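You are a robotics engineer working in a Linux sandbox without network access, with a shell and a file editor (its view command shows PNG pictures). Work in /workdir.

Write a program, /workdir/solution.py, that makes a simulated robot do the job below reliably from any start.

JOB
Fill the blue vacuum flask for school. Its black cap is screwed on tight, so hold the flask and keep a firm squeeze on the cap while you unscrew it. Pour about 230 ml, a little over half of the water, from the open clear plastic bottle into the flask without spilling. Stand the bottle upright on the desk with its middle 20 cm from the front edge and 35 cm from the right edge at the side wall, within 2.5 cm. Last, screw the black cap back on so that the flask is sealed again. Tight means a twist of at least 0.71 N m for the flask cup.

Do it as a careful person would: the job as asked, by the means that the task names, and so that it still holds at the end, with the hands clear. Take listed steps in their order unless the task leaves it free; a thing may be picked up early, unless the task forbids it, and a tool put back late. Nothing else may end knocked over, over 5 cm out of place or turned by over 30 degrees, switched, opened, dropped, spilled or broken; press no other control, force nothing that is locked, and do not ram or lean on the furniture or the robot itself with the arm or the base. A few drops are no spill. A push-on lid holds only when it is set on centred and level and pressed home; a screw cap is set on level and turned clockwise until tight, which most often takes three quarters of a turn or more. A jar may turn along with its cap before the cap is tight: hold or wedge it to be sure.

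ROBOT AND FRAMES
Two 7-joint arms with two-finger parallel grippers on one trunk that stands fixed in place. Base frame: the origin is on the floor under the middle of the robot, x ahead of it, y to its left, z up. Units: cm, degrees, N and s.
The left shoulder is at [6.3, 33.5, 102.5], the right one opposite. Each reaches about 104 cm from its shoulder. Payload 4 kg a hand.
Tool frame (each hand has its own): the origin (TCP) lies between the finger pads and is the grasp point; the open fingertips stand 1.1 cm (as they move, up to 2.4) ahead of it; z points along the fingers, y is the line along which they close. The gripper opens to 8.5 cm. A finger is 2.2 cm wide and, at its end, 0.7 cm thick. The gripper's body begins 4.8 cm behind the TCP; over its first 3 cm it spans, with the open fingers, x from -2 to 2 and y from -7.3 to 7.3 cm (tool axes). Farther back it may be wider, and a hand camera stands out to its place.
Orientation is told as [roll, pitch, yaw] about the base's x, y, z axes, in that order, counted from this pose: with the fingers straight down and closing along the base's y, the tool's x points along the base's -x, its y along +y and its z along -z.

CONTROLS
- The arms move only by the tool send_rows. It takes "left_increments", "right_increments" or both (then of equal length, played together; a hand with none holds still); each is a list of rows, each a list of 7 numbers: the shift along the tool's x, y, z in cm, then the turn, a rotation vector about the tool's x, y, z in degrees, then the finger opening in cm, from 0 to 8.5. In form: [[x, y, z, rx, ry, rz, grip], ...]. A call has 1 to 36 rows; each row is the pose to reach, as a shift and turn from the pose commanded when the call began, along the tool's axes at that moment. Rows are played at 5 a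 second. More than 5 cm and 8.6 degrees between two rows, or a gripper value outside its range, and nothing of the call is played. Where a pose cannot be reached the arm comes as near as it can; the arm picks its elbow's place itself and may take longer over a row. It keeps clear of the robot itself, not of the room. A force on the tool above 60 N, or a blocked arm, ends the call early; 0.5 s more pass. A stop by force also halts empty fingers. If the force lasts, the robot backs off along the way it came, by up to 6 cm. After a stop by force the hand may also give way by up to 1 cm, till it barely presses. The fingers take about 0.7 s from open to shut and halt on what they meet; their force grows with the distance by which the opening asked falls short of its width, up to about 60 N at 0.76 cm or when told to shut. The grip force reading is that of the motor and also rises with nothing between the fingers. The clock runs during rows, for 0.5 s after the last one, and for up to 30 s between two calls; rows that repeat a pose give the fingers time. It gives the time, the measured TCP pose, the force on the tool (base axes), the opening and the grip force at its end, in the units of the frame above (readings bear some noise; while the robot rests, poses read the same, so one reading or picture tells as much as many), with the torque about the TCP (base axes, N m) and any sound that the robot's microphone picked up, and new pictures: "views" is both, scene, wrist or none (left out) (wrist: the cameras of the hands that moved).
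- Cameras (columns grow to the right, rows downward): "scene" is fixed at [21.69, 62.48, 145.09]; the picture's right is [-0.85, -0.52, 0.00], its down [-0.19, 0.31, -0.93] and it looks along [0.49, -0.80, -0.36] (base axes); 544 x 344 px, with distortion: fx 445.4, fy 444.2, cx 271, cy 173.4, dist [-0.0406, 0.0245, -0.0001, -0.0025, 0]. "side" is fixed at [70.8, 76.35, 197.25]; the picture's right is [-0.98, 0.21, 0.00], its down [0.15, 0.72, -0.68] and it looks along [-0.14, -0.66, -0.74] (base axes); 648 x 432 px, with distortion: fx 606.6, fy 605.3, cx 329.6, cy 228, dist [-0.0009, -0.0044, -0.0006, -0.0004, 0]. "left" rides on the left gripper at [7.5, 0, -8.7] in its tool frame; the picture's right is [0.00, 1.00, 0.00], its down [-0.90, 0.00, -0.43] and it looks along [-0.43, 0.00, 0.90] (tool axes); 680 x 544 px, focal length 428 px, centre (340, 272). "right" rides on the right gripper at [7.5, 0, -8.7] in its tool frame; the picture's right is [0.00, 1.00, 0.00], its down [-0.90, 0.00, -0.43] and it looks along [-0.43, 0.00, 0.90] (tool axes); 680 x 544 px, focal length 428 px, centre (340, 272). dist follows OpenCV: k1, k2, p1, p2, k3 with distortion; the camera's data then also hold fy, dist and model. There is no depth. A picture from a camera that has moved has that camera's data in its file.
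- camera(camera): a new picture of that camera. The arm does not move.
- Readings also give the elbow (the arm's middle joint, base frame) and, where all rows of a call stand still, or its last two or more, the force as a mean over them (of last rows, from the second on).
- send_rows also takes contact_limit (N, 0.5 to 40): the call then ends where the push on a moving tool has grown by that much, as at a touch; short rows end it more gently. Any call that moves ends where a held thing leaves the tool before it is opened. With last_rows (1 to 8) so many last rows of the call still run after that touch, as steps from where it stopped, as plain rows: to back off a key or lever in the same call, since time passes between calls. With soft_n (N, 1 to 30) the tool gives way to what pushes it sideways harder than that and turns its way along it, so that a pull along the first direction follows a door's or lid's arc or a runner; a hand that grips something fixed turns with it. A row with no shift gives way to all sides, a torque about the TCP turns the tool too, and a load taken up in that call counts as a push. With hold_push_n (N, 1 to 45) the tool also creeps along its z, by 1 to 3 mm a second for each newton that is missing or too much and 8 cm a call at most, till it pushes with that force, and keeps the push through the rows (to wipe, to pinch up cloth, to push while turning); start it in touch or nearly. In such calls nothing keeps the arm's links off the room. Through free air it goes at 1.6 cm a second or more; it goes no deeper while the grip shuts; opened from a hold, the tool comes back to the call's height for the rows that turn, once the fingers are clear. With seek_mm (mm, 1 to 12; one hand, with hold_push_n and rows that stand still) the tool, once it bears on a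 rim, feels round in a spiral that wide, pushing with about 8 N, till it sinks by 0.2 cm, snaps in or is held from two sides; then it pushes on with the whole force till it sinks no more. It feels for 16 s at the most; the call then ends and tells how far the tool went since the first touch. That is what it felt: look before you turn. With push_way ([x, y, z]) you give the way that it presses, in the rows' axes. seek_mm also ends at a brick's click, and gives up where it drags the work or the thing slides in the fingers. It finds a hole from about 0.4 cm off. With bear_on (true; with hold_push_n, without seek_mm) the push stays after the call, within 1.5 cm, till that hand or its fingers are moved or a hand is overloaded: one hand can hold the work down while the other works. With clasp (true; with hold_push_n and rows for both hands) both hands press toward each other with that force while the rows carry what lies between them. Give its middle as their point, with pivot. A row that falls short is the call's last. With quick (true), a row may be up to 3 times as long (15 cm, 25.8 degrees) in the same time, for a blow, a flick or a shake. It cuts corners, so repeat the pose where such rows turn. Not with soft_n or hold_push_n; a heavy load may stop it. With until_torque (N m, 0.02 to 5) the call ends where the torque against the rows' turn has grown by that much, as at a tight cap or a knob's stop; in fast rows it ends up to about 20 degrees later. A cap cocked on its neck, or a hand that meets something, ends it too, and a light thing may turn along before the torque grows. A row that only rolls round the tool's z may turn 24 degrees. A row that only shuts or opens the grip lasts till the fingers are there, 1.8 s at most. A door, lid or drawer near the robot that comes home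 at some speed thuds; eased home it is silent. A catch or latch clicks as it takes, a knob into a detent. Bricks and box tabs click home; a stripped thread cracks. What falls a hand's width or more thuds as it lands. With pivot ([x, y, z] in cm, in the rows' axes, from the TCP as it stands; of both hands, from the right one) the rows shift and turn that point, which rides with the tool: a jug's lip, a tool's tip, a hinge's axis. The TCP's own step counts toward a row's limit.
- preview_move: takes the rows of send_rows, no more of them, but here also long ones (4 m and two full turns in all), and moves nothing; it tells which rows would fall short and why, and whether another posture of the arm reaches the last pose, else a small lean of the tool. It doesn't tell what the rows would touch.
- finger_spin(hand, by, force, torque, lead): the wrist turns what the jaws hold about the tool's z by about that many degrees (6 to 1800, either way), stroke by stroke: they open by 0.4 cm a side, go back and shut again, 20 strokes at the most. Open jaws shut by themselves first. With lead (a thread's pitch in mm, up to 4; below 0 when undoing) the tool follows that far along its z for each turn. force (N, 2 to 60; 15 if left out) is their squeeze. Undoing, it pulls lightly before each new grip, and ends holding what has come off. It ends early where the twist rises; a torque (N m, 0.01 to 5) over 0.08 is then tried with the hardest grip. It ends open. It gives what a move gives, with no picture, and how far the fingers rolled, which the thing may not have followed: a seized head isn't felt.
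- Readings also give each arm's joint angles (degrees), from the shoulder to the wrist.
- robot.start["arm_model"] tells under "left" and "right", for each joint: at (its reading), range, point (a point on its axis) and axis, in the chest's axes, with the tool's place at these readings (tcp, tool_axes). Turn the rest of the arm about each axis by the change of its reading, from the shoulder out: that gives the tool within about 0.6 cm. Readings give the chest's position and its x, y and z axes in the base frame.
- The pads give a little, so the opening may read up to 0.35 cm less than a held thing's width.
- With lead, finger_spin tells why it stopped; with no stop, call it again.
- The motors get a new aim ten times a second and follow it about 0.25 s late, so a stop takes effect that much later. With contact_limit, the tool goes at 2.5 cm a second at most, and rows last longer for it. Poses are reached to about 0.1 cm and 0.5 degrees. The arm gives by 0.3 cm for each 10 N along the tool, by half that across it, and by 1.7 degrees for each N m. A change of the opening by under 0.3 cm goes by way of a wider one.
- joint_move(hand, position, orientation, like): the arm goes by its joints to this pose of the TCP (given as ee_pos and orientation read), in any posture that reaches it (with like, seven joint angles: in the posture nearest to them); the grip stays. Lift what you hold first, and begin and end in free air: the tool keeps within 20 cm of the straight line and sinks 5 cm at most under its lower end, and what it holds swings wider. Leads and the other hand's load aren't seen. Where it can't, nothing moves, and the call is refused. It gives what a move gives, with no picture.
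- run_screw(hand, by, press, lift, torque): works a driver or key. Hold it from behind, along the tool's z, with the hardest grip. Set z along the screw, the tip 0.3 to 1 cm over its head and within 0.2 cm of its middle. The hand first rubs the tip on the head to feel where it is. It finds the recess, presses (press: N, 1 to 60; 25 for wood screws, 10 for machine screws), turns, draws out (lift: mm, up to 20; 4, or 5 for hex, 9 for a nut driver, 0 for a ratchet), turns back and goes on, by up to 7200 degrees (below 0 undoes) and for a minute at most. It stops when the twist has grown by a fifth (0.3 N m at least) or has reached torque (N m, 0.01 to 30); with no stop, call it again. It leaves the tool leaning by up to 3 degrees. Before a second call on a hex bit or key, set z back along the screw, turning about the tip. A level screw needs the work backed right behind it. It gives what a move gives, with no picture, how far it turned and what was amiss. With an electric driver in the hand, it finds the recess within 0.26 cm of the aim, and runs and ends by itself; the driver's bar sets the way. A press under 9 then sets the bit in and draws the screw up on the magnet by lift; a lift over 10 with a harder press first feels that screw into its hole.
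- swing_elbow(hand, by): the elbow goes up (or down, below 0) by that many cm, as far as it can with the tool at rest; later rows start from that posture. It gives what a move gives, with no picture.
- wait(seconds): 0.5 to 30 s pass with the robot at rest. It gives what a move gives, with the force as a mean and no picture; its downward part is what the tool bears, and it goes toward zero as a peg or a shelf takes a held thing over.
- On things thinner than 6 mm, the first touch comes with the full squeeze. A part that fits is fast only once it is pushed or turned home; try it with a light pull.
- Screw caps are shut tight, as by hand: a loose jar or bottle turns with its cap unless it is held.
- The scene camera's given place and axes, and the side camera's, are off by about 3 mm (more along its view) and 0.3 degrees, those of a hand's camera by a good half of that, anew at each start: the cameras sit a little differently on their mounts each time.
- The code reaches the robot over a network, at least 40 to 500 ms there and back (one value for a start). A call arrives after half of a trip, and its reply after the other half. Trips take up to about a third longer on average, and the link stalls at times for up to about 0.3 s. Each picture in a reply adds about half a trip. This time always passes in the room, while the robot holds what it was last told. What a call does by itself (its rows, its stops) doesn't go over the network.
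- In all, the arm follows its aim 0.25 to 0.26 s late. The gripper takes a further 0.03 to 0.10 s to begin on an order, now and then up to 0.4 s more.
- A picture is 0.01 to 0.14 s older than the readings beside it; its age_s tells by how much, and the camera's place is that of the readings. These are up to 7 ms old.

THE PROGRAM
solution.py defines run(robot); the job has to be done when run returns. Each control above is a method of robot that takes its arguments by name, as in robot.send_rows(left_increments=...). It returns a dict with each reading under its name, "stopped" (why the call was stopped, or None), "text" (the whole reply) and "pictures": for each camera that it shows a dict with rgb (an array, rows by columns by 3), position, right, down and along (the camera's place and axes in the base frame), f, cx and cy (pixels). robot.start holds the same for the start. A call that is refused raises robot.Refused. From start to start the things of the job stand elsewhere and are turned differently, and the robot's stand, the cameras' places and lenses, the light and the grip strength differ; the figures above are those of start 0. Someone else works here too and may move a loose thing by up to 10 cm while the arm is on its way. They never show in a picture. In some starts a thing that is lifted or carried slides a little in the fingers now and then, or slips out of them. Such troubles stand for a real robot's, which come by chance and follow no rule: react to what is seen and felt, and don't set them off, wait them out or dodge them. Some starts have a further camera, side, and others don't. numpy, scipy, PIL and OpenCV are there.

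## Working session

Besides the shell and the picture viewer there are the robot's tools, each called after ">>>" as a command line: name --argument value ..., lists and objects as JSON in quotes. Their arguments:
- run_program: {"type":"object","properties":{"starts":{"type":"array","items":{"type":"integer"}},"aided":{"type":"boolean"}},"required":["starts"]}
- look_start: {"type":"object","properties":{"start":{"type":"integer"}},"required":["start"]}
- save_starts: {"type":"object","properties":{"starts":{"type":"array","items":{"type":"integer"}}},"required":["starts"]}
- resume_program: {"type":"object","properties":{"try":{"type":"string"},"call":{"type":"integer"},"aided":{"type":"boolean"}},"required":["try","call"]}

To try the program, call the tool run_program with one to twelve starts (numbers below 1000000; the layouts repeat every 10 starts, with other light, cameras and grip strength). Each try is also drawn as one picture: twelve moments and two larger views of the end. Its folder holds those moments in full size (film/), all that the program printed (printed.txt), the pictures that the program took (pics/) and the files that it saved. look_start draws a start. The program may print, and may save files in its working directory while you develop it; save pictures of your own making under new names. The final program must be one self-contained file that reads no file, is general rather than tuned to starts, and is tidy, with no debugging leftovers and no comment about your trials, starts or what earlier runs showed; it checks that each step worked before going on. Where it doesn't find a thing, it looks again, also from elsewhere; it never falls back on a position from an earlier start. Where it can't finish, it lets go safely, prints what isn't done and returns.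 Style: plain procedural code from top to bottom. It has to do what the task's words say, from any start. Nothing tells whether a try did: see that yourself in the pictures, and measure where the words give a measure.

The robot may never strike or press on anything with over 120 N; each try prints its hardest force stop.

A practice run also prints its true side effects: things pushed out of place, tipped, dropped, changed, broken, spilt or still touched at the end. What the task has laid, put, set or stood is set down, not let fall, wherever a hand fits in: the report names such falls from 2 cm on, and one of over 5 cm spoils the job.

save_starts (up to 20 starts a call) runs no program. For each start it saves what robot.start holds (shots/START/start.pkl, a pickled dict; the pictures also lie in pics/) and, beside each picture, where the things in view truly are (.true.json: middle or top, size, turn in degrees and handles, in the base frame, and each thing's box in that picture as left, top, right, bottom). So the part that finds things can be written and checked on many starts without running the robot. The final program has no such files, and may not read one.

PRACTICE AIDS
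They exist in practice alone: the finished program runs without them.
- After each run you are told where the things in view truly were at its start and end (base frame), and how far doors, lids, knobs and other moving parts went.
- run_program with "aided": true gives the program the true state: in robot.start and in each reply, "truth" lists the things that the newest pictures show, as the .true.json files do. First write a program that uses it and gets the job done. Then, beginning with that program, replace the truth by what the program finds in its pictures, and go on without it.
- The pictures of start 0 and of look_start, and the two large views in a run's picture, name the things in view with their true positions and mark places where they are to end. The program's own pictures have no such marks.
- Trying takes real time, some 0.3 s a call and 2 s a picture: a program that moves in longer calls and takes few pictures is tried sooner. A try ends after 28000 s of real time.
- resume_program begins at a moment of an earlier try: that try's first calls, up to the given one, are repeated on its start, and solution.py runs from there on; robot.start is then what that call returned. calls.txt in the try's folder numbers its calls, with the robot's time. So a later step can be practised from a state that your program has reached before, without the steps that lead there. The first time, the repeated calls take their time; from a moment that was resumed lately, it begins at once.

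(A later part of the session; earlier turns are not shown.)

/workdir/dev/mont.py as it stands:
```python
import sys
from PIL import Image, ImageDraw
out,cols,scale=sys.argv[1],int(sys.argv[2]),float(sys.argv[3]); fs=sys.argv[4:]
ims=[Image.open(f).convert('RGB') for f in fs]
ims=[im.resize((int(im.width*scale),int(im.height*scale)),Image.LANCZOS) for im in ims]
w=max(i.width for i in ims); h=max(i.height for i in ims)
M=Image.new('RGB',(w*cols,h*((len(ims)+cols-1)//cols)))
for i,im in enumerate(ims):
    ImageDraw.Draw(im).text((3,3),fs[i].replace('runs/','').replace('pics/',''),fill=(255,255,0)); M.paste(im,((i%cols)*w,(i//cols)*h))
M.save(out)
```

>>> run_program --starts '[100,101,102,103,104,105,106,107,108,109,116,119]' --aided true

```text
start 100: the program ran to its end; ended at 408 s after 163 calls; force stops 0; side effects: none; picture: runs/018_start100/film.png
truly, at the start (base frame, cm): vacuum flask middle [77.4, 8.8, 90.6], turned 146.0 degrees; water bottle middle [74.8, -1.1, 88.6], turned -179.0 degrees; desk front strip top [70.5, 19.0, 78.0], turned -90.0 degrees; light switch rocker middle [21.3, -48.6, 129.3], turned to 7.0 degrees (shut -7.0, open 7.0)
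truly, at the end (base frame, cm): vacuum flask middle [77.5, 8.7, 90.6], turned 145.0 degrees; water bottle middle [77.0, -15.0, 88.6], turned 154.0 degrees; desk front strip top [70.5, 19.0, 78.0], turned -90.0 degrees
truly, parts that move: light switch rocker turns from -7 (shut) to 7 (open) degrees: 7 at the start, 7 to 7 on the way, 7 at the end; backpack zip pull turns from 0 (shut) to 175 (open) degrees: 24.9 at the start, 24.9 to 24.9 on the way, 24.9 at the end; document case lid turns from 0 (shut) to 175 (open) degrees: -0 at the start, -0 to -0 on the way, -0 at the end; green exercise book cover turns from 0 (shut) to 180 (open) degrees: -0 at the start, -0 to -0 on the way, -0 at the end; top drawer unit drawer slides from 0 (shut) to 445 (open) mm: 0 at the start, 0 to 0 on the way, 0 at the end; dark brown magazine cover turns from 0 (shut) to 180 (open) degrees: -0 at the start, -0 to -0 on the way, -0 at the end; white basketball magazine cover turns from 0 (shut) to 180 (open) degrees: -0 at the start, -0 to -0 on the way, -0 at the end; navy magazine cover turns from 0 (shut) to 180 (open) degrees: -0 at the start, -0 to -0 on the way, -0 at the end
The cap is off after 366 degrees.
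237 ml are in the flask.
The cap is tight after 352 degrees, with 0.99 N m.
The job is done.
real 1475

start 101: the program ran to its end; ended at 469 s after 180 calls; force stops 0; side effects: none; picture: runs/018_start101/film.png
truly, at the start (base frame, cm): vacuum flask middle [60.0, -3.9, 90.6], turned -22.0 degrees; water bottle middle [54.6, -23.1, 88.6], turned -8.0 degrees; desk front strip top [60.5, 14.0, 78.0], turned -90.0 degrees; flask cup middle [60.0, -3.9, 101.2], turned -22.0 degrees
truly, at the end (base frame, cm): vacuum flask middle [60.1, -3.8, 90.6], turned -28.0 degrees; water bottle middle [67.0, -19.8, 88.6], turned 23.0 degrees; desk front strip top [60.5, 14.0, 78.0], turned -90.0 degrees; light switch rocker middle [11.3, -53.6, 129.3], turned to 7.0 degrees (shut -7.0, open 7.0); second light switch rocker middle [8.6, -53.6, 129.3], turned to 7.0 degrees (shut -7.0, open 7.0); flask cup middle [60.1, -3.8, 101.2], turned 41.0 degrees
truly, parts that move: backpack zip pull turns from 0 (shut) to 175 (open) degrees: 24.9 at the start, 24.9 to 24.9 on the way, 24.9 at the end; top drawer unit drawer slides from 0 (shut) to 445 (open) mm: 0 at the start, 0 to 0 on the way, 0 at the end; document case lid turns from 0 (shut) to 175 (open) degrees: -0 at the start, -0 to -0 on the way, -0 at the end; dark brown magazine cover turns from 0 (shut) to 180 (open) degrees: -0 at the start, -0 to -0 on the way, -0 at the end; white basketball magazine cover turns from 0 (shut) to 180 (open) degrees: -0 at the start, -0 to -0 on the way, -0 at the end; navy magazine cover turns from 0 (shut) to 180 (open) degrees: -0 at the start, -0 to -0 on the way, -0 at the end; magazine with the red title cover turns from 0 (shut) to 180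 (open) degrees: -0 at the start, -0 to -0 on the way, -0 at the end; thick reading book cover turns from 0 (shut) to 180 (open) degrees: -0 at the start, -0 to -0 on the way, -0 at the end
The cap is off after 401 degrees.
226 ml are in the flask.
The cap is tight after 361 degrees, with 1.14 N m.
The job is done.
real 1605

start 102: the program ran to its end; ended at 416 s after 159 calls; force stops 0; side effects: none; picture: runs/018_start102/film.png
truly, at the start (base frame, cm): vacuum flask middle [61.1, -15.1, 90.6], turned -99.0 degrees; water bottle middle [80.2, -2.5, 88.6], turned -173.0 degrees; desk front strip top [70.5, 19.0, 78.0], turned -90.0 degrees; light switch rocker middle [21.3, -48.6, 129.3], turned to 7.0 degrees (shut -7.0, open 7.0); second light switch rocker middle [18.6, -48.6, 129.3], turned to 7.0 degrees (shut -7.0, open 7.0); flask cup middle [61.1, -15.1, 101.2], turned -99.0 degrees
truly, at the end (base frame, cm): vacuum flask middle [61.1, -15.0, 90.6], turned -100.0 degrees; water bottle middle [76.8, -15.5, 88.6], turned -180.0 degrees; desk front strip top [70.5, 19.0, 78.0], turned -90.0 degrees; light switch rocker middle [21.3, -48.6, 129.3], turned to 7.0 degrees (shut -7.0, open 7.0); second light switch rocker middle [18.6, -48.6, 129.3], turned to 7.0 degrees (shut -7.0, open 7.0); flask cup middle [61.1, -15.0, 101.2], turned -110.0 degrees
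truly, parts that move: light switch rocker turns from -7 (shut) to 7 (open) degrees: 7 at the start, 7 to 7 on the way, 7 at the end; second light switch rocker turns from -7 (shut) to 7 (open) degrees: 7 at the start, 7 to 7 on the way, 7 at the end; top drawer unit drawer slides from 0 (shut) to 445 (open) mm: 0 at the start, 0 to 0 on the way, 0 at the end; backpack zip pull turns from 0 (shut) to 175 (open) degrees: 24.9 at the start, 24.9 to 24.9 on the way, 24.9 at the end; document case lid turns from 0 (shut) to 175 (open) degrees: -0 at the start, -0 to -0 on the way, -0 at the end; dark brown magazine cover turns from 0 (shut) to 180 (open) degrees: -0 at the start, -0 to -0 on the way, -0 at the end; white basketball magazine cover turns from 0 (shut) to 180 (open) degrees: -0 at the start, -0 to -0 on the way, -0 at the end; navy magazine cover turns from 0 (shut) to 180 (open) degrees: -0 at the start, -0 to -0 on the way, -0 at the end
The cap is off after 385 degrees.
252 ml are in the flask.
The cap is tight after 365 degrees, with 0.96 N m.
The job is done.
real 1615

start 103: the program ran to its end; ended at 408 s after 167 calls; force stops 0; side effects: none; picture: runs/018_start103/film.png
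truly, at the start (base frame, cm): vacuum flask middle [77.6, 15.9, 90.6], turned 110.0 degrees; water bottle middle [74.7, -26.4, 88.6], turned 44.0 degrees; desk front strip top [65.5, 19.0, 78.0], turned -90.0 degrees; light switch rocker middle [16.3, -48.6, 129.3], turned to 7.0 degrees (shut -7.0, open 7.0); second light switch rocker middle [13.6, -48.6, 129.3], turned to 7.0 degrees (shut -7.0, open 7.0)
truly, at the end (base frame, cm): vacuum flask middle [77.6, 16.1, 90.6], turned 107.0 degrees; water bottle middle [71.8, -14.9, 88.6], turned 42.0 degrees; desk front strip top [65.5, 19.0, 78.0], turned -90.0 degrees; light switch rocker middle [16.3, -48.6, 129.3], turned to 7.0 degrees (shut -7.0, open 7.0)
truly, parts that move: light switch rocker turns from -7 (shut) to 7 (open) degrees: 7 at the start, 7 to 7 on the way, 7 at the end; second light switch rocker turns from -7 (shut) to 7 (open) degrees: 7 at the start, 7 to 7 on the way, 7 at the end; backpack zip pull turns from 0 (shut) to 175 (open) degrees: 24.9 at the start, 24.9 to 24.9 on the way, 24.9 at the end; document case lid turns from 0 (shut) to 175 (open) degrees: -0 at the start, -0 to -0 on the way, -0 at the end; green exercise book cover turns from 0 (shut) to 180 (open) degrees: -0 at the start, -0 to -0 on the way, -0 at the end; top drawer unit drawer slides from 0 (shut) to 445 (open) mm: 0 at the start, 0 to 0 on the way, 0 at the end; dark brown magazine cover turns from 0 (shut) to 180 (open) degrees: -0 at the start, -0 to -0 on the way, -0 at the end; white basketball magazine cover turns from 0 (shut) to 180 (open) degrees: -0 at the start, -0 to -0 on the way, -0 at the end
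The cap is off after 416 degrees.
232 ml are in the flask.
The cap is tight after 361 degrees, with 1.12 N m.
The job is done.
real 1490

start 104: the program ran to its end; ended at 435 s after 167 calls; force stops 0; side effects: none; picture: runs/018_start104/film.png
truly, at the start (base frame, cm): vacuum flask middle [64.1, 21.8, 90.6], turned 46.0 degrees; water bottle middle [56.3, 5.6, 88.6], turned 119.0 degrees; desk front strip top [65.5, 14.0, 78.0], turned -90.0 degrees; flask cup middle [64.1, 21.8, 101.2], turned 46.0 degrees
truly, at the end (base frame, cm): vacuum flask middle [64.5, 21.8, 90.6], turned 43.0 degrees; water bottle middle [72.0, -20.1, 88.6], turned 95.0 degrees; desk front strip top [65.5, 14.0, 78.0], turned -90.0 degrees; light switch rocker middle [16.3, -53.6, 129.3], turned to 7.0 degrees (shut -7.0, open 7.0); flask cup middle [64.5, 21.8, 101.2], turned 154.0 degrees; second light switch rocker middle [13.6, -53.6, 129.3], turned to 7.0 degrees (shut -7.0, open 7.0)
truly, parts that move: backpack zip pull turns from 0 (shut) to 175 (open) degrees: 24.9 at the start, 24.9 to 24.9 on the way, 24.9 at the end; document case lid turns from 0 (shut) to 175 (open) degrees: -0 at the start, -0 to -0 on the way, -0 at the end; top drawer unit drawer slides from 0 (shut) to 445 (open) mm: 0 at the start, 0 to 0 on the way, 0 at the end; dark brown magazine cover turns from 0 (shut) to 180 (open) degrees: -0 at the start, -0 to -0 on the way, -0 at the end; white basketball magazine cover turns from 0 (shut) to 180 (open) degrees: -0 at the start, -0 to -0 on the way, -0 at the end; navy magazine cover turns from 0 (shut) to 180 (open) degrees: -0 at the start, -0 to -0 on the way, -0 at the end; magazine with the red title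 cover turns from 0 (shut) to 180 (open) degrees: -0 at the start, -0 to -0 on the way, -0 at the end; thick reading book cover turns from 0 (shut) to 180 (open) degrees: -0 at the start, -0 to -0 on the way, -0 at the end
The cap is off after 387 degrees.
243 ml are in the flask.
The cap is tight after 354 degrees, with 0.96 N m.
The job is done.
real 1634

start 105: the program ran to its end; ended at 398 s after 171 calls; force stops 0; side effects: none; picture: runs/018_start105/film.png
truly, at the start (base frame, cm): vacuum flask middle [76.6, 22.0, 90.6], turned -154.0 degrees; water bottle middle [70.5, 6.4, 88.6], turned 62.0 degrees; desk front strip top [65.5, 19.0, 78.0], turned -90.0 degrees; light switch rocker middle [16.3, -48.6, 129.3], turned to 7.0 degrees (shut -7.0, open 7.0)
truly, at the end (base frame, cm): vacuum flask middle [76.6, 21.5, 90.6], turned -160.0 degrees; water bottle middle [72.1, -15.4, 88.6], turned 48.0 degrees; desk front strip top [65.5, 19.0, 78.0], turned -90.0 degrees; second light switch rocker middle [13.6, -48.6, 129.3], turned to 7.0 degrees (shut -7.0, open 7.0); flask cup middle [76.6, 21.5, 101.2], turned -149.0 degrees
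truly, parts that move: light switch rocker turns from -7 (shut) to 7 (open) degrees: 7 at the start, 7 to 7 on the way, 7 at the end; backpack zip pull turns from 0 (shut) to 175 (open) degrees: 24.9 at the start, 24.9 to 24.9 on the way, 24.9 at the end; document case lid turns from 0 (shut) to 175 (open) degrees: -0 at the start, -0 to -0 on the way, -0 at the end; green exercise book cover turns from 0 (shut) to 180 (open) degrees: -0 at the start, -0 to -0 on the way, -0 at the end; top drawer unit drawer slides from 0 (shut) to 445 (open) mm: 0 at the start, 0 to 0 on the way, 0 at the end; dark brown magazine cover turns from 0 (shut) to 180 (open) degrees: -0 at the start, -0 to -0 on the way, -0 at the end; white basketball magazine cover turns from 0 (shut) to 180 (open) degrees: -0 at the start, -0 to -0 on the way, -0 at the end; navy magazine cover turns from 0 (shut) to 180 (open) degrees: -0 at the start, -0 to -0 on the way, -0 at the end
The cap is off after 393 degrees.
233 ml are in the flask.
The cap is tight after 361 degrees, with 0.97 N m.
The job is done.
real 1549

start 106: the program ran to its end; ended at 418 s after 169 calls; force stops 0; side effects: water bottle broken; picture: runs/018_start106/film.png
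truly, at the start (base frame, cm): vacuum flask middle [54.9, 21.0, 90.6], turned 104.0 degrees; water bottle middle [54.7, -16.7, 88.6], turned 155.0 degrees; desk front strip top [60.5, 19.0, 78.0], turned -90.0 degrees; flask cup middle [54.9, 21.0, 101.2], turned 104.0 degrees
truly, at the end (base frame, cm): vacuum flask middle [54.9, 20.9, 90.6], turned 102.0 degrees; water bottle middle [67.5, -15.8, 88.6], turned 160.0 degrees; desk front strip top [60.5, 19.0, 78.0], turned -90.0 degrees; flask cup middle [54.9, 20.9, 101.2], turned -95.0 degrees; light switch rocker middle [11.4, -48.6, 129.3], turned to 7.0 degrees (shut -7.0, open 7.0); second light switch rocker middle [8.7, -48.6, 129.3], turned to 7.0 degrees (shut -7.0, open 7.0)
truly, parts that move: light switch rocker turns from -7 (shut) to 7 (open) degrees: 7 at the start, 7 to 7 on the way, 7 at the end; second light switch rocker turns from -7 (shut) to 7 (open) degrees: 7 at the start, 7 to 7 on the way, 7 at the end; backpack zip pull turns from 0 (shut) to 175 (open) degrees: 24.9 at the start, 24.9 to 24.9 on the way, 24.9 at the end; green exercise book cover turns from 0 (shut) to 180 (open) degrees: -0 at the start, -0 to -0 on the way, -0 at the end; document case lid turns from 0 (shut) to 175 (open) degrees: -0 at the start, -0 to -0 on the way, -0 at the end; top drawer unit drawer slides from 0 (shut) to 445 (open) mm: 0 at the start, 0 to 0 on the way, 0 at the end; dark brown magazine cover turns from 0 (shut) to 180 (open) degrees: -0 at the start, -0 to -0 on the way, -0 at the end; white basketball magazine cover turns from 0 (shut) to 180 (open) degrees: -0 at the start, -0 to -0 on the way, -0 at the end
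The cap is off after 448 degrees.
227 ml are in the flask.
The cap is tight after 355 degrees, with 1.11 N m.
The job is done.
real 1660

start 107: the program ran to its end; ended at 413 s after 166 calls; force stops 0; side effects: none; picture: runs/018_start107/film.png
truly, at the start (base frame, cm): vacuum flask middle [62.7, 41.0, 90.6], turned 47.0 degrees; water bottle middle [74.3, 21.8, 88.6], turned 114.0 degrees; desk front strip top [65.5, 19.0, 78.0], turned -90.0 degrees; flask cup middle [62.7, 41.0, 101.2], turned 46.0 degrees
truly, at the end (base frame, cm): vacuum flask middle [62.8, 41.0, 90.6], turned 46.0 degrees; water bottle middle [72.1, -15.2, 88.6], turned 77.0 degrees; desk front strip top [65.5, 19.0, 78.0], turned -90.0 degrees; light switch rocker middle [16.4, -48.6, 129.3], turned to 7.0 degrees (shut -7.0, open 7.0); second light switch rocker middle [13.7, -48.6, 129.3], turned to 7.0 degrees (shut -7.0, open 7.0); flask cup middle [62.8, 41.0, 101.2], turned 154.0 degrees
truly, parts that move: light switch rocker turns from -7 (shut) to 7 (open) degrees: 7 at the start, 7 to 7 on the way, 7 at the end; second light switch rocker turns from -7 (shut) to 7 (open) degrees: 7 at the start, 7 to 7 on the way, 7 at the end; backpack zip pull turns from 0 (shut) to 175 (open) degrees: 24.9 at the start, 24.9 to 24.9 on the way, 24.9 at the end; document case lid turns from 0 (shut) to 175 (open) degrees: -0 at the start, -0 to -0 on the way, -0 at the end; top drawer unit drawer slides from 0 (shut) to 445 (open) mm: 0 at the start, 0 to 0 on the way, 0 at the end; dark brown magazine cover turns from 0 (shut) to 180 (open) degrees: -0 at the start, -0 to -0 on the way, -0 at the end; white basketball magazine cover turns from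 0 (shut) to 180 (open) degrees: -0 at the start, -0 to -0 on the way, -0 at the end; navy magazine cover turns from 0 (shut) to 180 (open) degrees: -0 at the start, -0 to -0 on the way, -0 at the end
The cap is off after 438 degrees.
249 ml are in the flask.
The cap is tight after 354 degrees, with 0.98 N m.
The job is done.
real 1541

start 108: the program ran to its end; ended at 382 s after 170 calls; force stops 0; side effects: none; picture: runs/018_start108/film.png
truly, at the start (base frame, cm): vacuum flask middle [71.3, 16.0, 90.6], turned -122.0 degrees; water bottle middle [63.5, -16.7, 88.6], turned 144.0 degrees; desk front strip top [65.5, 19.0, 78.0], turned -90.0 degrees; flask cup middle [71.3, 16.0, 101.2], turned -122.0 degrees
truly, at the end (base frame, cm): vacuum flask middle [71.4, 15.8, 90.6], turned -119.0 degrees; water bottle middle [71.7, -15.2, 88.6], turned 148.0 degrees; desk front strip top [65.5, 19.0, 78.0], turned -90.0 degrees; light switch rocker middle [16.3, -48.6, 129.3], turned to 7.0 degrees (shut -7.0, open 7.0); second light switch rocker middle [13.6, -48.6, 129.3], turned to 7.0 degrees (shut -7.0, open 7.0); flask cup middle [71.4, 15.8, 101.2], turned -128.0 degrees
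truly, parts that move: backpack zip pull turns from 0 (shut) to 175 (open) degrees: 24.9 at the start, 24.9 to 24.9 on the way, 24.9 at the end; document case lid turns from 0 (shut) to 175 (open) degrees: -0 at the start, -0 to -0 on the way, -0 at the end; top drawer unit drawer slides from 0 (shut) to 445 (open) mm: 0 at the start, 0 to 0 on the way, 0 at the end; dark brown magazine cover turns from 0 (shut) to 180 (open) degrees: -0 at the start, -0 to -0 on the way, -0 at the end; white basketball magazine cover turns from 0 (shut) to 180 (open) degrees: -0 at the start, -0 to -0 on the way, -0 at the end; navy magazine cover turns from 0 (shut) to 180 (open) degrees: -0 at the start, -0 to -0 on the way, -0 at the end; thick reading book cover turns from 0 (shut) to 180 (open) degrees: -0 at the start, -0 to -0 on the way, -0 at the end; magazine with the red title cover turns from 0 (shut) to 180 (open) degrees: -0 at the start, -0 to -0 on the way, -0 at the end
The cap is off after 388 degrees.
237 ml are in the flask.
The cap is tight after 353 degrees, with 0.96 N m.
The job is done.
real 1541

start 109: the program ran to its end; ended at 382 s after 164 calls; force stops 0; side effects: none; picture: runs/018_start109/film.png
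truly, at the start (base frame, cm): vacuum flask middle [71.8, 26.0, 90.6], turned 25.0 degrees; water bottle middle [61.2, -5.2, 88.6], turned -121.0 degrees; desk front strip top [60.5, 19.0, 78.0], turned -90.0 degrees
truly, at the end (base frame, cm): vacuum flask middle [71.7, 26.2, 90.6], turned 19.0 degrees; water bottle middle [67.3, -15.4, 88.6], turned -116.0 degrees; desk front strip top [60.5, 19.0, 78.0], turned -90.0 degrees; light switch rocker middle [11.3, -48.6, 129.3], turned to 7.0 degrees (shut -7.0, open 7.0); second light switch rocker middle [8.6, -48.6, 129.3], turned to 7.0 degrees (shut -7.0, open 7.0); flask cup middle [71.7, 26.2, 101.2], turned 57.0 degrees
truly, parts that move: backpack zip pull turns from 0 (shut) to 175 (open) degrees: 24.9 at the start, 24.9 to 24.9 on the way, 24.9 at the end; document case lid turns from 0 (shut) to 175 (open) degrees: -0 at the start, -0 to -0 on the way, -0 at the end; top drawer unit drawer slides from 0 (shut) to 445 (open) mm: 0 at the start, 0 to 0 on the way, 0 at the end; light switch rocker turns from -7 (shut) to 7 (open) degrees: 7 at the start, 7 to 7 on the way, 7 at the end; second light switch rocker turns from -7 (shut) to 7 (open) degrees: 7 at the start, 7 to 7 on the way, 7 at the end; dark brown magazine cover turns from 0 (shut) to 180 (open) degrees: -0 at the start, -0 to -0 on the way, -0 at the end; white basketball magazine cover turns from 0 (shut) to 180 (open) degrees: -0 at the start, -0 to -0 on the way, -0 at the end; navy magazine cover turns from 0 (shut) to 180 (open) degrees: -0 at the start, -0 to -0 on the way, -0 at the end
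The cap is off after 361 degrees.
224 ml are in the flask.
The cap is tight after 356 degrees, with 1.04 N m.
The job is done.
real 1450

start 116: the program ran to its end; ended at 403 s after 165 calls; force stops 0; side effects: none; picture: runs/018_start116/film.png
truly, at the start (base frame, cm): vacuum flask middle [54.9, 21.0, 90.6], turned 104.0 degrees; water bottle middle [54.7, -16.7, 88.6], turned 155.0 degrees; desk front strip top [60.5, 19.0, 78.0], turned -90.0 degrees; flask cup middle [54.9, 21.0, 101.2], turned 104.0 degrees; light switch rocker middle [11.3, -48.6, 129.3], turned to 7.0 degrees (shut -7.0, open 7.0); second light switch rocker middle [8.6, -48.6, 129.3], turned to 7.0 degrees (shut -7.0, open 7.0)
truly, at the end (base frame, cm): vacuum flask middle [54.7, 20.8, 90.6], turned 99.0 degrees; water bottle middle [66.9, -15.3, 88.6], turned 155.0 degrees; desk front strip top [60.5, 19.0, 78.0], turned -90.0 degrees; flask cup middle [54.7, 20.8, 101.2], turned 119.0 degrees; light switch rocker middle [11.3, -48.6, 129.3], turned to 7.0 degrees (shut -7.0, open 7.0); second light switch rocker middle [8.6, -48.6, 129.3], turned to 7.0 degrees (shut -7.0, open 7.0)
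truly, parts that move: light switch rocker turns from -7 (shut) to 7 (open) degrees: 7 at the start, 7 to 7 on the way, 7 at the end; second light switch rocker turns from -7 (shut) to 7 (open) degrees: 7 at the start, 7 to 7 on the way, 7 at the end; backpack zip pull turns from 0 (shut) to 175 (open) degrees: 24.9 at the start, 24.9 to 24.9 on the way, 24.9 at the end; document case lid turns from 0 (shut) to 175 (open) degrees: -0 at the start, -0 to -0 on the way, -0 at the end; top drawer unit drawer slides from 0 (shut) to 445 (open) mm: 0 at the start, 0 to 0 on the way, 0 at the end; dark brown magazine cover turns from 0 (shut) to 180 (open) degrees: -0 at the start, -0 to -0 on the way, -0 at the end; white basketball magazine cover turns from 0 (shut) to 180 (open) degrees: -0 at the start, -0 to -0 on the way, -0 at the end; navy magazine cover turns from 0 (shut) to 180 (open) degrees: -0 at the start, -0 to -0 on the way, -0 at the end
The cap is off after 359 degrees.
253 ml are in the flask.
The cap is tight after 357 degrees, with 1.02 N m.
The job is done.
real 1530

start 119: the program ran to its end; ended at 236 s after 106 calls; force stops 0; side effects: none; picture: runs/018_start119/film.png
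truly, at the start (base frame, cm): vacuum flask middle [71.8, 26.0, 90.6], turned 25.0 degrees; water bottle middle [61.2, -5.2, 88.6], turned -121.0 degrees; desk front strip top [60.5, 19.0, 78.0], turned -90.0 degrees
truly, at the end (base frame, cm): vacuum flask middle [71.7, 26.1, 90.6], turned 25.0 degrees; water bottle middle [67.2, -14.7, 88.6], turned -146.0 degrees; desk front strip top [60.5, 19.0, 78.0], turned -90.0 degrees
truly, parts that move: backpack zip pull turns from 0 (shut) to 175 (open) degrees: 24.9 at the start, 24.9 to 24.9 on the way, 24.9 at the end; document case lid turns from 0 (shut) to 175 (open) degrees: -0 at the start, -0 to -0 on the way, -0 at the end; green exercise book cover turns from 0 (shut) to 180 (open) degrees: -0 at the start, -0 to -0 on the way, -0 at the end; top drawer unit drawer slides from 0 (shut) to 445 (open) mm: 0 at the start, 0 to 0 on the way, 0 at the end; dark brown magazine cover turns from 0 (shut) to 180 (open) degrees: -0 at the start, -0 to -0 on the way, -0 at the end; white basketball magazine cover turns from 0 (shut) to 180 (open) degrees: -0 at the start, -0 to -0 on the way, -0 at the end; navy magazine cover turns from 0 (shut) to 180 (open) degrees: -0 at the start, -0 to -0 on the way, -0 at the end; thick reading book cover turns from 0 (shut) to 180 (open) degrees: -0 at the start, -0 to -0 on the way, -0 at the end
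The cap is off after 370 degrees.
Setback: the left hand was stopped: stopped in row 25 (left hand): the held thing left the tool; the commanded pose is now the measured one.
240 ml are in the flask.
Giving up: there is no free way to screw the cap on.
Not done: screw the cap on.
real 1184
```

```bash
cd /workdir; for d in runs/01[678]*; do echo -n "$d "; grep "set_fingers<grip" $d/trace.txt | sed 's/.*<grip<//; s/ . t=.*g=/ /' | tr '\n' ';'; grep -o "bottle_pitch=[0-9.]*" $d/trace.txt | tail -1; done; awk '/PLAN handle/,/rest<withdraw/' runs/018_start106/trace.txt | cut -c1-190
```

```text
runs/016_start40 hold_flask 7.24/46 ["right joints allow a turn about the tool's z of: [110.0, -310.0]"];move_bottle 5.99/45 ["right joints allow a turn about the tool's z of: [330.0, -80.0]"];hold_flask 7.43/46 ["right joints allow a turn about the tool's z of: [360.0, -60.0]"];seal_flask 7.2/46 ["left joints allow a turn about the tool's z of: [240.0, -200.0]"];bottle_pitch=13.1
runs/016_start41 hold_flask 7.29/46 ["right joints allow a turn about the tool's z of: [20.0, -330.0]"];move_bottle 5.8/45 ["right joints allow a turn about the tool's z of: [20.0, -330.0]"];hold_flask 7.29/46 ["right joints allow a turn about the tool's z of: [30.0, -330.0]"];seal_flask 7.31/46 ["left joints allow a turn about the tool's z of: [190.0, -240.0]"];bottle_pitch=13.9
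runs/016_start43 hold_flask 7.29/49 ["right joints allow a turn about the tool's z of: [70.0, -340.0]"];move_bottle 5.79/49 ["left joints allow a turn about the tool's z of: [360.0, -330.0]"];hold_flask 7.37/49 ["right joints allow a turn about the tool's z of: [40.0, -310.0]"];seal_flask 7.27/50 ["left joints allow a turn about the tool's z of: [360.0, -90.0]"];bottle_pitch=10.0
runs/016_start46 hold_flask 7.36/50 ["left joints allow a turn about the tool's z of: [150.0, -360.0]"];move_bottle 5.87/43 ["right joints allow a turn about the tool's z of: [20.0, -330.0]"];bottle_pitch=13.4
runs/017_start52 hold_flask 7.29/50;move_bottle 5.65/44;hold_flask 7.33/50;fetch_cap 7.37/50;bottle_pitch=13.5
runs/017_start54 hold_flask 7.35/55;move_bottle 5.51/48;hold_flask 7.28/56;fetch_cap 7.37/57;bottle_pitch=3.1
runs/017_start55 hold_flask 7.44/47;move_bottle 5.8/47;hold_flask 7.44/48;fetch_cap 7.35/48;bottle_pitch=13.9
runs/017_start57 hold_flask 7.38/58;move_bottle 5.72/52;hold_flask 7.42/59;fetch_cap 7.24/58;hold_flask 7.43/59;fetch_cap 7.26/58;bottle_pitch=13.0
runs/018_start100 hold_flask 7.28/52;move_bottle 5.95/50;hold_flask 7.44/53;fetch_cap 7.38/52;bottle_pitch=13.1
runs/018_start101 hold_flask 7.39/48;move_bottle 5.82/45;hold_flask 7.39/48;fetch_cap 7.19/48;bottle_pitch=13.4
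runs/018_start102 hold_flask 7.42/50 ['hardest press of base, trunk or arm so far: 43 N'];move_bottle 5.68/46 ['hardest press of base, trunk or arm so far: 43 N'];hold_flask 7.38/50 ['hardest press of base, trunk or arm so far: 43 N'];fetch_cap 7.33/50 ['hardest press of base, trunk or arm so far: 43 N'];bottle_pitch=13.5
runs/018_start103 hold_flask 7.28/59;move_bottle 5.63/54;hold_flask 7.36/58;fetch_cap 7.24/59;bottle_pitch=2.8
runs/018_start104 hold_flask 7.37/50;move_bottle 5.61/47;hold_flask 7.34/50;fetch_cap 7.3/50;bottle_pitch=3.1
runs/018_start105 hold_flask 7.38/63;move_bottle 5.51/59;hold_flask 7.4/63;fetch_cap 7.36/62;bottle_pitch=13.9
runs/018_start106 hold_flask 7.36/57;move_bottle 5.55/54;hold_flask 7.29/57;fetch_cap 7.26/57;bottle_pitch=9.8
runs/018_start107 hold_flask 7.46/48;move_bottle 5.98/46;hold_flask 7.42/49;fetch_cap 7.35/48;bottle_pitch=13.0
runs/018_start108 hold_flask 7.29/52;move_bottle 5.91/50;hold_flask 7.4/52;fetch_cap 7.34/53;bottle_pitch=13.8
runs/018_start109 hold_flask 7.33/53;move_bottle 5.8/52;hold_flask 7.3/53;fetch_cap 7.2/54;bottle_pitch=10.7
runs/018_start116 hold_flask 7.39/56;move_bottle 5.6/50;hold_flask 7.39/55;fetch_cap 7.34/56;bottle_pitch=13.4
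runs/018_start119 hold_flask 7.36/51;move_bottle 5.92/50;bottle_pitch=5.2
   PLAN handle the bottle 9s cost=19.7 bottle_yaw=-49.2 bottle_pitch=9.8 bottle_look=28.2 pour_yaw=-21.0 pour_side=0.2 lift_in=6.3 bow_in=8.1 goal_yaw=-43.4 lift_out=5.5 bow_out=-12.4 hand=r
[64] 316s approach<move_bottle<run R t=182.5 p=[48.27, -9.35, 117.99] F=[-0.7, 0.3, -0.2] T=[0.01, 0.03, 0.02] g=8.53/0 q=[  51.   29.  -17.   74.   63.  107. -114.] like=[  49.   30.  -20. 
[65] 319s recheck<approach<move_bottle R PIC flask[54.9, 21.0, 90.6]y103t0 bottle[54.7, -16.7, 88.6]y155t0 cup[64.7, 4.6, 81.3]y-171t0
   fit bottle [54.68, -16.76, 78.0] -> [54.5, -16.69, 78.0] [0.88]
[66] 321s move<approach<move_bottle R t=185.3 p=[47.91, -9.33, 91.76] F=[-0.7, -0.2, -0.1] T=[-0.02, 0.04, 0.02] g=8.49/0
[67] 324s recheck<approach<move_bottle R PIC flask[54.9, 21.0, 90.6]y103t0 bottle[54.7, -16.7, 88.6]y155t0 cup[64.7, 4.6, 81.3]y-171t0
   ring [54.5, -16.69, 97.9] -> [-0.17, 0.17, 0.22]
[68] 325s move<approach<move_bottle R t=186.8 p=[47.75, -9.14, 91.77] F=[-0.4, 0.0, -0.4] T=[0.0, 0.01, -0.02] g=8.52/0
[69] 328s move<approach<move_bottle R t=189.0 p=[54.26, -16.48, 89.89] F=[1.1, -0.4, 0.1] T=[-0.01, -0.01, -0.02] g=8.52/0
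[70] 330s recheck<move_bottle<run R PIC flask[54.9, 21.0, 90.6]y103t0 bottle[54.7, -16.7, 88.6]y155t0 cup[64.7, 4.6, 81.3]y-171t0
   ring [54.33, -16.52, 97.9] -> [0.07, -0.06, 0.23]
[71] 332s move<move_bottle<run R t=190.3 p=[54.33, -16.59, 89.87] F=[0.7, -0.2, -0.2] T=[-0.02, 0.03, -0.01] g=8.47/0
[72] 335s set_fingers<grip<move_bottle R t=191.9 p=[54.33, -16.49, 90.01] F=[0.38, 0.89, 1.73] T=[0.05, -0.07, 0.0] g=5.55/54
[73] 338s move<carry<move_bottle R t=193.4 p=[54.45, -16.53, 98.62] F=[0.2, 0.3, -4.4] T=[-0.02, 0.01, 0.01] g=5.55/50 ['heard: crack']
[74] 342s move<carry<move_bottle R t=195.4 p=[43.99, -6.1, 98.44] F=[1.1, 0.1, -3.6] T=[0.0, 0.04, -0.03] g=5.55/50
[75] 346s move<carry<move_bottle R t=197.3 p=[49.53, 7.33, 98.37] F=[0.3, 0.3, -4.7] T=[-0.01, -0.01, 0.02] g=5.55/51
[76] 347s move<carry<move_bottle R t=198.2 p=[49.52, 7.3, 98.43] F=[0.17, -0.14, -3.98] T=[0.02, 0.05, 0.04] g=5.55/50
[77] 351s pour<move_bottle<run R PIC flask[54.9, 21.0, 90.6]y103t0 bottle[50.0, 7.1, 97.1]y-177t1 cup[64.7, 4.6, 81.3]y-171t0
   ring [49.52, 7.3, 106.33] -> [0.42, -0.37, 0.22]
[78] 359s tilt_bottle<pour<move_bottle R t=201.7 p=[50.78, 11.81, 103.04] F=[0.0, -0.2, -3.6] T=[0.14, -0.02, 0.04] g=5.55/51 q=[ 70.  61.  -7.  63.  84. 102. -64.]
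[79] 373s pour<move_bottle<run R t=208.4 p=[50.79, 11.76, 103.04] F=[-0.03, 0.05, -4.12] T=[0.16, -0.06, -0.01] g=5.55/51
[80] 377s aim_lip<pour<move_bottle R PIC flask[54.9, 21.0, 90.6]y103t0 bottle[50.9, 10.5, 102.4]y170t62 cup[64.7, 4.6, 81.3]y-171t0
   fit neck [54.92, 20.98, 78.0] -> [55.29, 20.96, 78.0] [0.68]
   ring [53.29, 18.27, 106.75] -> [0.57, 0.0, 0.24]
[81] 379s move<aim_lip<pour R t=209.8 p=[51.15, 11.66, 103.14] F=[-0.1, -0.2, -4.0] T=[0.16, -0.06, 0.0] g=5.55/51
[82] 400s tilt_bottle<pour<move_bottle R t=211.8 p=[51.05, 11.49, 104.38] F=[0.3, -0.2, -3.9] T=[0.19, -0.01, -0.02] g=5.55/51
[83] 720s tilt_bottle<pour<move_bottle R t=219.0 p=[51.05, 11.35, 105.86] F=[-1.3, 0.0, -3.0] T=[0.12, -0.03, 0.0] g=5.55/50 q=[ 70.  61.  -7.  62.  87. 104. -37.]
[84] 808s tilt_bottle<pour<move_bottle R t=220.8 p=[51.07, 11.39, 106.13] F=[-1.0, 0.2, -2.6] T=[0.12, -0.01, -0.01] g=5.55/51
[85] 896s pour<move_bottle<run R t=223.3 p=[51.07, 11.39, 106.15] F=[-0.22, 0.02, -2.06] T=[0.09, -0.03, -0.01] g=5.55/50
[86] 929s tilt_bottle<pour<move_bottle R t=224.3 p=[51.07, 11.39, 106.15] F=[0.7, -0.4, -2.4] T=[0.09, 0.02, 0.0] g=5.55/50
[87] 1029s pour<move_bottle<run R t=226.8 p=[51.07, 11.39, 106.15] F=[0.01, -0.02, -2.04] T=[0.07, 0.0, 0.02] g=5.55/49
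[88] 1067s tilt_bottle<pour<move_bottle R t=227.8 p=[51.07, 11.39, 106.24] F=[-0.6, 0.7, -2.7] T=[0.1, 0.0, 0.02] g=5.55/49
[89] 1151s pour<move_bottle<run R t=230.4 p=[51.06, 11.39, 106.24] F=[-0.1, 0.02, -2.01] T=[0.1, 0.02, 0.0] g=5.55/50
[90] 1181s tilt_bottle<pour<move_bottle R t=231.4 p=[51.06, 11.4, 106.33] F=[-0.8, 0.4, -2.4] T=[0.07, -0.01, -0.01] g=5.55/50
[91] 1242s pour<move_bottle<run R t=233.9 p=[51.06, 11.4, 106.34] F=[0.21, 0.15, -1.96] T=[0.07, -0.02, -0.01] g=5.55/50
[92] 1270s tilt_bottle<pour<move_bottle R t=235.9 p=[51.23, 11.68, 103.06] F=[-0.3, -0.9, -1.2] T=[0.08, -0.04, -0.01] g=5.55/49
[93] 1280s pour<move_bottle<run R t=241.8 p=[51.24, 11.67, 103.14] F=[-0.07, 0.08, -1.89] T=[0.1, -0.05, 0.0] g=5.55/49
## 227 ml are in the flask.
[94] 1287s tilt_bottle<pour<move_bottle R t=244.4 p=[49.5, 7.49, 98.19] F=[-0.3, -0.2, -2.3] T=[0.0, -0.01, 0.03] g=5.55/49 q=[  68.   54.   -9.   87.   85.   91. -141.]
[95] 1289s move<carry<move_bottle R t=245.3 p=[49.48, 7.53, 98.22] F=[-0.26, 0.08, -1.63] T=[-0.02, 0.02, 0.0] g=5.55/49
[96] 1294s move<carry<move_bottle R t=247.8 p=[48.52, -11.56, 98.17] F=[0.3, -0.4, -2.3] T=[0.03, -0.01, 0.01] g=5.55/49
[97] 1302s move<carry<move_bottle R t=250.3 p=[67.2, -15.43, 98.17] F=[-0.2, -1.1, -1.7] T=[-0.02, 0.0, 0.02] g=5.55/50
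[98] 1305s move<set_down<move_bottle R t=251.7 p=[67.26, -15.39, 93.55] F=[0.4, 0.9, -1.2] T=[0.04, 0.07, 0.01] g=5.55/49
[99] 1310s lower<set_down<move_bottle R t=254.3 p=[67.2, -15.41, 89.99] F=[0.9, 0.7, -1.0] T=[-0.04, -0.04, 0.02] g=5.55/49 q=[  44.   63.   -0.   83.   86.   81. -146.] ["stopped in row 9 (
[100] 1313s set_fingers<set_down<move_bottle R t=255.4 p=[67.18, -15.4, 90.03] F=[0.3, -0.4, -0.7] T=[-0.01, -0.02, 0.0] g=8.52/0
[101] 1316s move<withdraw<clear_hands R t=257.4 p=[60.02, -8.71, 91.86] F=[0.0, 0.1, -0.5] T=[-0.01, 0.0, 0.02] g=8.52/0
[102] 1320s move<withdraw<clear_hands R t=259.8 p=[59.94, -8.71, 118.06] F=[0.0, 0.4, 0.3] T=[0.01, 0.01, -0.03] g=8.52/0
[103] 1329s rest<withdraw<clear_hands R t=266.0 p=[39.97, -30.0, 125.06] F=[-0.3, -1.0, 0.5] T=[0.0, -0.01, -0.03] g=8.52/0 q=[  3. -28.   0. 106.  -2.  54.   3.] like=[  3. -28.   0. 107.  
```

```bash
cd /workdir && grep -n -B6 -A24 "^## Setback" runs/018_start119/trace.txt | cut -c1-330; grep PLAN runs/018_start119/trace.txt; tail -8 runs/018_start119/trace.txt | cut -c1-250; ls runs/018_start119/pics | grep png | tr '\n' ' '
```

```text
42-[36] 180s open_flask<run<run L t=99.0 p=[71.79, 26.28, 102.32] F=[-0.6, -0.5, 2.7] T=[-0.11, 0.13, -0.02] g=7.39/52 q=[ 32.  43.  29.  59.   9.  67. -65.]
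43-[37] 182s feel<open_flask<run L t=100.4 p=[71.82, 26.28, 102.76] F=[0.18, 0.1, -0.41] T=[-0.02, -0.05, -0.04] g=7.39/51
44-[38] 185s feel<open_flask<run L t=102.0 p=[71.85, 26.23, 103.63] F=[-0.3, -0.03, -0.17] T=[0.01, -0.01, -0.03] g=7.39/52
45-## The cap is off after 370 degrees.
46-[39] 189s move<open_flask<run L t=103.8 p=[71.74, 26.4, 109.84] F=[-1.2, 0.0, -0.7] T=[0.02, 0.03, 0.02] g=7.39/51
47-[40] 199s move<set_down<open_flask L t=109.4 p=[68.44, 55.02, 88.71] F=[0.1, -0.2, -3.1] T=[-0.01, -0.13, 0.03] g=0.0/28 q=[-37.  47. -10.  75. -27.  46.  77.] ['heard: thud', 'stopped in row 25 (left hand): the held thing left the tool; the commanded pose is now the measured one']
48:## Setback: the left hand was stopped: stopped in row 25 (left hand): the held thing left the tool; the commanded pose is now the measured one.
49-[41] 201s set_fingers<withdraw<clear_hands L t=110.5 p=[68.49, 55.1, 89.09] F=[0.0, -0.9, 0.1] T=[0.01, -0.04, 0.01] g=8.5/0
50-[42] 207s move<withdraw<clear_hands L t=114.4 p=[68.47, 54.98, 118.27] F=[0.1, 0.6, 0.7] T=[0.05, -0.02, -0.03] g=8.5/0 q=[-33.  40.  -7.  32. -21.  90.  54.]
51-[43] 210s move<withdraw<clear_hands L t=115.2 p=[68.47, 54.98, 118.26] F=[-0.01, -0.35, 0.09] T=[0.0, 0.04, 0.0] g=8.5/0
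52-[44] 216s rest<withdraw<clear_hands L t=119.3 p=[39.99, 30.02, 124.98] F=[-0.4, -0.9, 0.3] T=[-0.01, 0.0, 0.0] g=8.5/0 q=[  3. -28.   0. 107.  -3.  53.   4.] like=[  3. -28.   0. 107.  -3.  53.   4.]
53-[45] 217s set_fingers<withdraw<clear_hands R t=120.3 p=[71.97, 26.23, 86.5] F=[-0.3, 0.8, 0.2] T=[-0.03, -0.01, 0.01] g=8.53/0
54-[46] 219s move<withdraw<clear_hands R t=122.1 p=[65.25, 18.9, 87.27] F=[0.1, -0.2, 0.6] T=[-0.03, 0.0, 0.04] g=8.53/0
55-[47] 222s move<withdraw<clear_hands R t=124.6 p=[65.22, 18.93, 118.08] F=[0.8, 0.8, -0.8] T=[0.0, 0.02, 0.02] g=8.53/0 q=[ 28.  34. -21.  60.  10.  34.   2.]
56-[48] 226s rest<withdraw<clear_hands R t=128.1 p=[39.97, -30.05, 125.02] F=[0.1, -0.3, 0.1] T=[0.01, 0.0, -0.03] g=8.53/0 q=[  3. -28.   1. 107.  -3.  53.   4.] like=[  3. -28.   0. 107.  -3.  53.   4.]
57-[49] 228s survey<survey<run L PIC flask[71.7, 26.1, 90.6]y25t0 bottle[61.2, -5.2, 88.6]y-121t0
58-[50] 229s survey<survey<run R PIC flask[71.7, 26.1, 90.6]y25t0 bottle[61.2, -5.2, 88.6]y-121t0
59-[51] 232s move<survey<survey L t=130.2 p=[43.12, 8.84, 124.96] F=[-0.2, -0.1, 0.2] T=[0.0, -0.02, 0.03] g=8.5/0
60-[52] 234s survey<survey<run L PIC flask[71.7, 26.1, 90.6]y25t0 bottle[61.2, -5.2, 88.6]y-121t0
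61-[53] 237s move<survey<survey L t=133.0 p=[41.99, 49.98, 125.06] F=[-1.0, 0.0, -0.3] T=[-0.03, 0.02, 0.0] g=8.5/0 q=[  8. -19.  40.  97. -18.  61.  42.]
62-[54] 238s survey<survey<run L PIC flask[71.7, 26.1, 90.6]y25t0 bottle[61.2, -5.2, 88.6]y-121t0
63-[55] 240s move<survey<survey L t=134.8 p=[39.88, 30.04, 125.06] F=[-1.0, -0.1, -0.4] T=[0.04, -0.04, 0.05] g=8.5/0
64-[56] 242s move<survey<survey R t=136.6 p=[43.03, -9.09, 124.86] F=[0.4, -0.4, 0.1] T=[-0.02, 0.0, -0.01] g=8.53/0
65-[57] 244s survey<survey<run R PIC flask[71.7, 26.1, 90.6]y25t0 bottle[61.2, -5.2, 88.6]y-121t0
66-[58] 246s move<survey<survey R t=138.5 p=[39.84, -29.92, 124.86] F=[0.2, 0.3, 0.1] T=[-0.01, 0.02, 0.0] g=8.53/0
67-   fit flask [71.97, 27.13, 78.0] -> [71.89, 26.36, 78.0] [0.96, 1.0, 0.92, 1.0, 1.0]
68-   fit bottle [61.25, -4.97, 78.0] -> [61.15, -4.88, 78.0] [0.97, 0.81, 0.91, nan, 0.77]
69-   fit cap [76.77, 50.17, 78.0] -> [76.69, 50.16, 78.0] [0.62, nan, 0.42, 0.8, nan]
70-   SURVEY False [67.33, -14.91] {'mug': [59.88, 37.02], 'lid': [55.92, -25.01], 'flask': [71.89, 26.36], 'bottle': [61.15, -4.88], 'cap': [76.69, 50.16]}
71-   PLAN handle the bottle 12s cost=13.8 bottle_yaw=-25.2 bottle_pitch=5.2 bottle_look=38.8 pour_yaw=-15.4 pour_side=1.0 lift_in=6.4 bow_in=3.1 goal_yaw=-49.8 lift_out=10.9 bow_out=-1.8 hand=right
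72-[59] 273s approach<move_bottle<run R t=153.4 p=[52.11, -0.59, 117.95] F=[0.2, -0.4, 0.5] T=[-0.01, -0.02, -0.03] g=8.53/0 q=[ 56.  25.  -6.  71.  54.  84. -93.] like=[ 56.  25.  -7.  71.  55.  85. -93.]
   PLAN unscrew the cap 11s cost=33.2 hold_yaw=47.3 hold_pitch=4.3 hold_height=8.5 hold_look=36.1 cap_yaw=50.7 cap_pitch=59.2 stroke=92.6 spot_yaw=-28.6 spot_bearing=97.0 spot_distance=28.9 spot=[68.5 55. ] hand=left
   PLAN handle the bottle 12s cost=13.8 bottle_yaw=-25.2 bottle_pitch=5.2 bottle_look=38.8 pour_yaw=-15.4 pour_side=1.0 lift_in=6.4 bow_in=3.1 goal_yaw=-49.8 lift_out=10.9 bow_out=-1.8 hand=right
[105] 1166s survey<survey<run R PIC flask[71.7, 26.1, 90.6]y25t0 bottle[67.2, -14.7, 88.6]y-146t0
[106] 1170s move<survey<survey R t=236.1 p=[39.77, -30.01, 125.01] F=[0.2, 0.3, 0.4] T=[0.01, 0.0, -0.03] g=8.51/0
   fit flask [71.97, 27.13, 78.0] -> [71.89, 26.31, 78.0] [0.95, 1.0, 0.92, 1.0, 0.99]
   fit bottle [67.33, -14.41, 78.0] -> [67.3, -14.57, 78.0] [nan, 0.92, 0.96, nan, 0.87]
   fit cap [76.77, 49.17, 78.0] -> [76.65, 50.05, 78.0] [0.62, nan, 0.43, 0.78, nan]
   SURVEY False [67.33, -14.91] {'mug': [60.88, 37.03], 'lid': [56.42, -25.01], 'flask': [71.89, 26.31], 'bottle': [67.3, -14.57], 'cap': [76.65, 50.05]}
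## Giving up: there is no free way to screw the cap on.
## Not done: screw the cap on.
000_left.png 000_right.png 000_scene.png 000_side.png 009_left.png 010_right.png 012_left.png 014_left.png 018_right.png 022_right.png 024_right.png 065_left.png 066_right.png 069_left.png 071_left.png 074_right.png 079_right.png 081_right.png 084_right.png 092_right.png 096_right.png 122_left.png 123_right.png 125_left.png 127_left.png 131_right.png 
```

```bash
cd /workdir && grep -h "hardest press\|heard" runs/01[678]*/trace.txt | sed "s/.*\(\['h.*\)/\1/" | sort | uniq -c | sort -rn | head; grep -l "hardest press" runs/01[678]*/trace.txt; grep -n -m1 -B3 "hardest press" runs/018_start102/trace.txt | cut -c1-300; python3 dev/mont.py /tmp/m1.png 2 1 runs/018_start119/pics/065_left.png runs/018_start119/pics/071_left.png
```

```text
    117 ['hardest press of base, trunk or arm so far: 43 N']
      2 ['hardest press of base, trunk or arm so far: 43 N', "stopped in row 9 (left hand): the force on the tool changed by as much as was asked; the commanded pose now lies on the row's line, as far along as the tool got"]
      1 [6] 24s rest<withdraw<clear_hands R t=19.9 p=[39.99, -30.01, 125.01] F=[0.0, 0.6, -0.2] T=[0.0, 0.02, 0.01] g=8.52/0 q=[  4. -28.   0. 107.  -2.  53.   3.] like=[  3. -28.   0. 107.  -3.  53.   4.] ['the right upper arm leant on something, up to 48 N', 'hardest press of base, trunk or arm so far: 43 N']
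      1 ['heard: thud', 'stopped in row 25 (left hand): the held thing left the tool; the commanded pose is now the measured one']
      1 ['heard: crack']
      1 ['hardest press of base, trunk or arm so far: 43 N', 'stopped in row 13 (right hand): the torque grew by the amount asked; the commanded pose is now the measured one']
      1 ['hardest press of base, trunk or arm so far: 43 N', "stopped in row 11 (right hand): the force on the tool changed by as much as was asked; the commanded pose now lies on the row's line, as far along as the tool got"]
runs/018_start102/trace.txt
3-[3] 11s rest<withdraw<clear_hands L t=9.8 p=[40.0, 29.95, 125.01] F=[1.2, -0.6, -0.7] T=[-0.01, 0.0, 0.0] g=8.51/0 q=[  2. -28.   0. 107.  -4.  53.   4.] like=[  3. -28.   0. 107.  -3.  53.   4.]
4-[4] 13s move<withdraw<clear_hands R t=10.8 p=[29.79, -22.97, 127.08] F=[0.13, -0.01, 0.14] T=[0.03, -0.04, -0.04] g=8.52/0
5-[5] 14s move<withdraw<clear_hands R t=11.9 p=[29.79, -22.97, 127.08] F=[-0.24, 0.39, 0.03] T=[0.03, 0.0, -0.03] g=8.52/0
6:[6] 24s rest<withdraw<clear_hands R t=19.9 p=[39.99, -30.01, 125.01] F=[0.0, 0.6, -0.2] T=[0.0, 0.02, 0.01] g=8.52/0 q=[  4. -28.   0. 107.  -2.  53.   3.] like=[  3. -28.   0. 107.  -3.  53.   4.] ['the right upper arm leant on something, up to 48 N', 'hardest press of base, trunk or arm so far: 
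```

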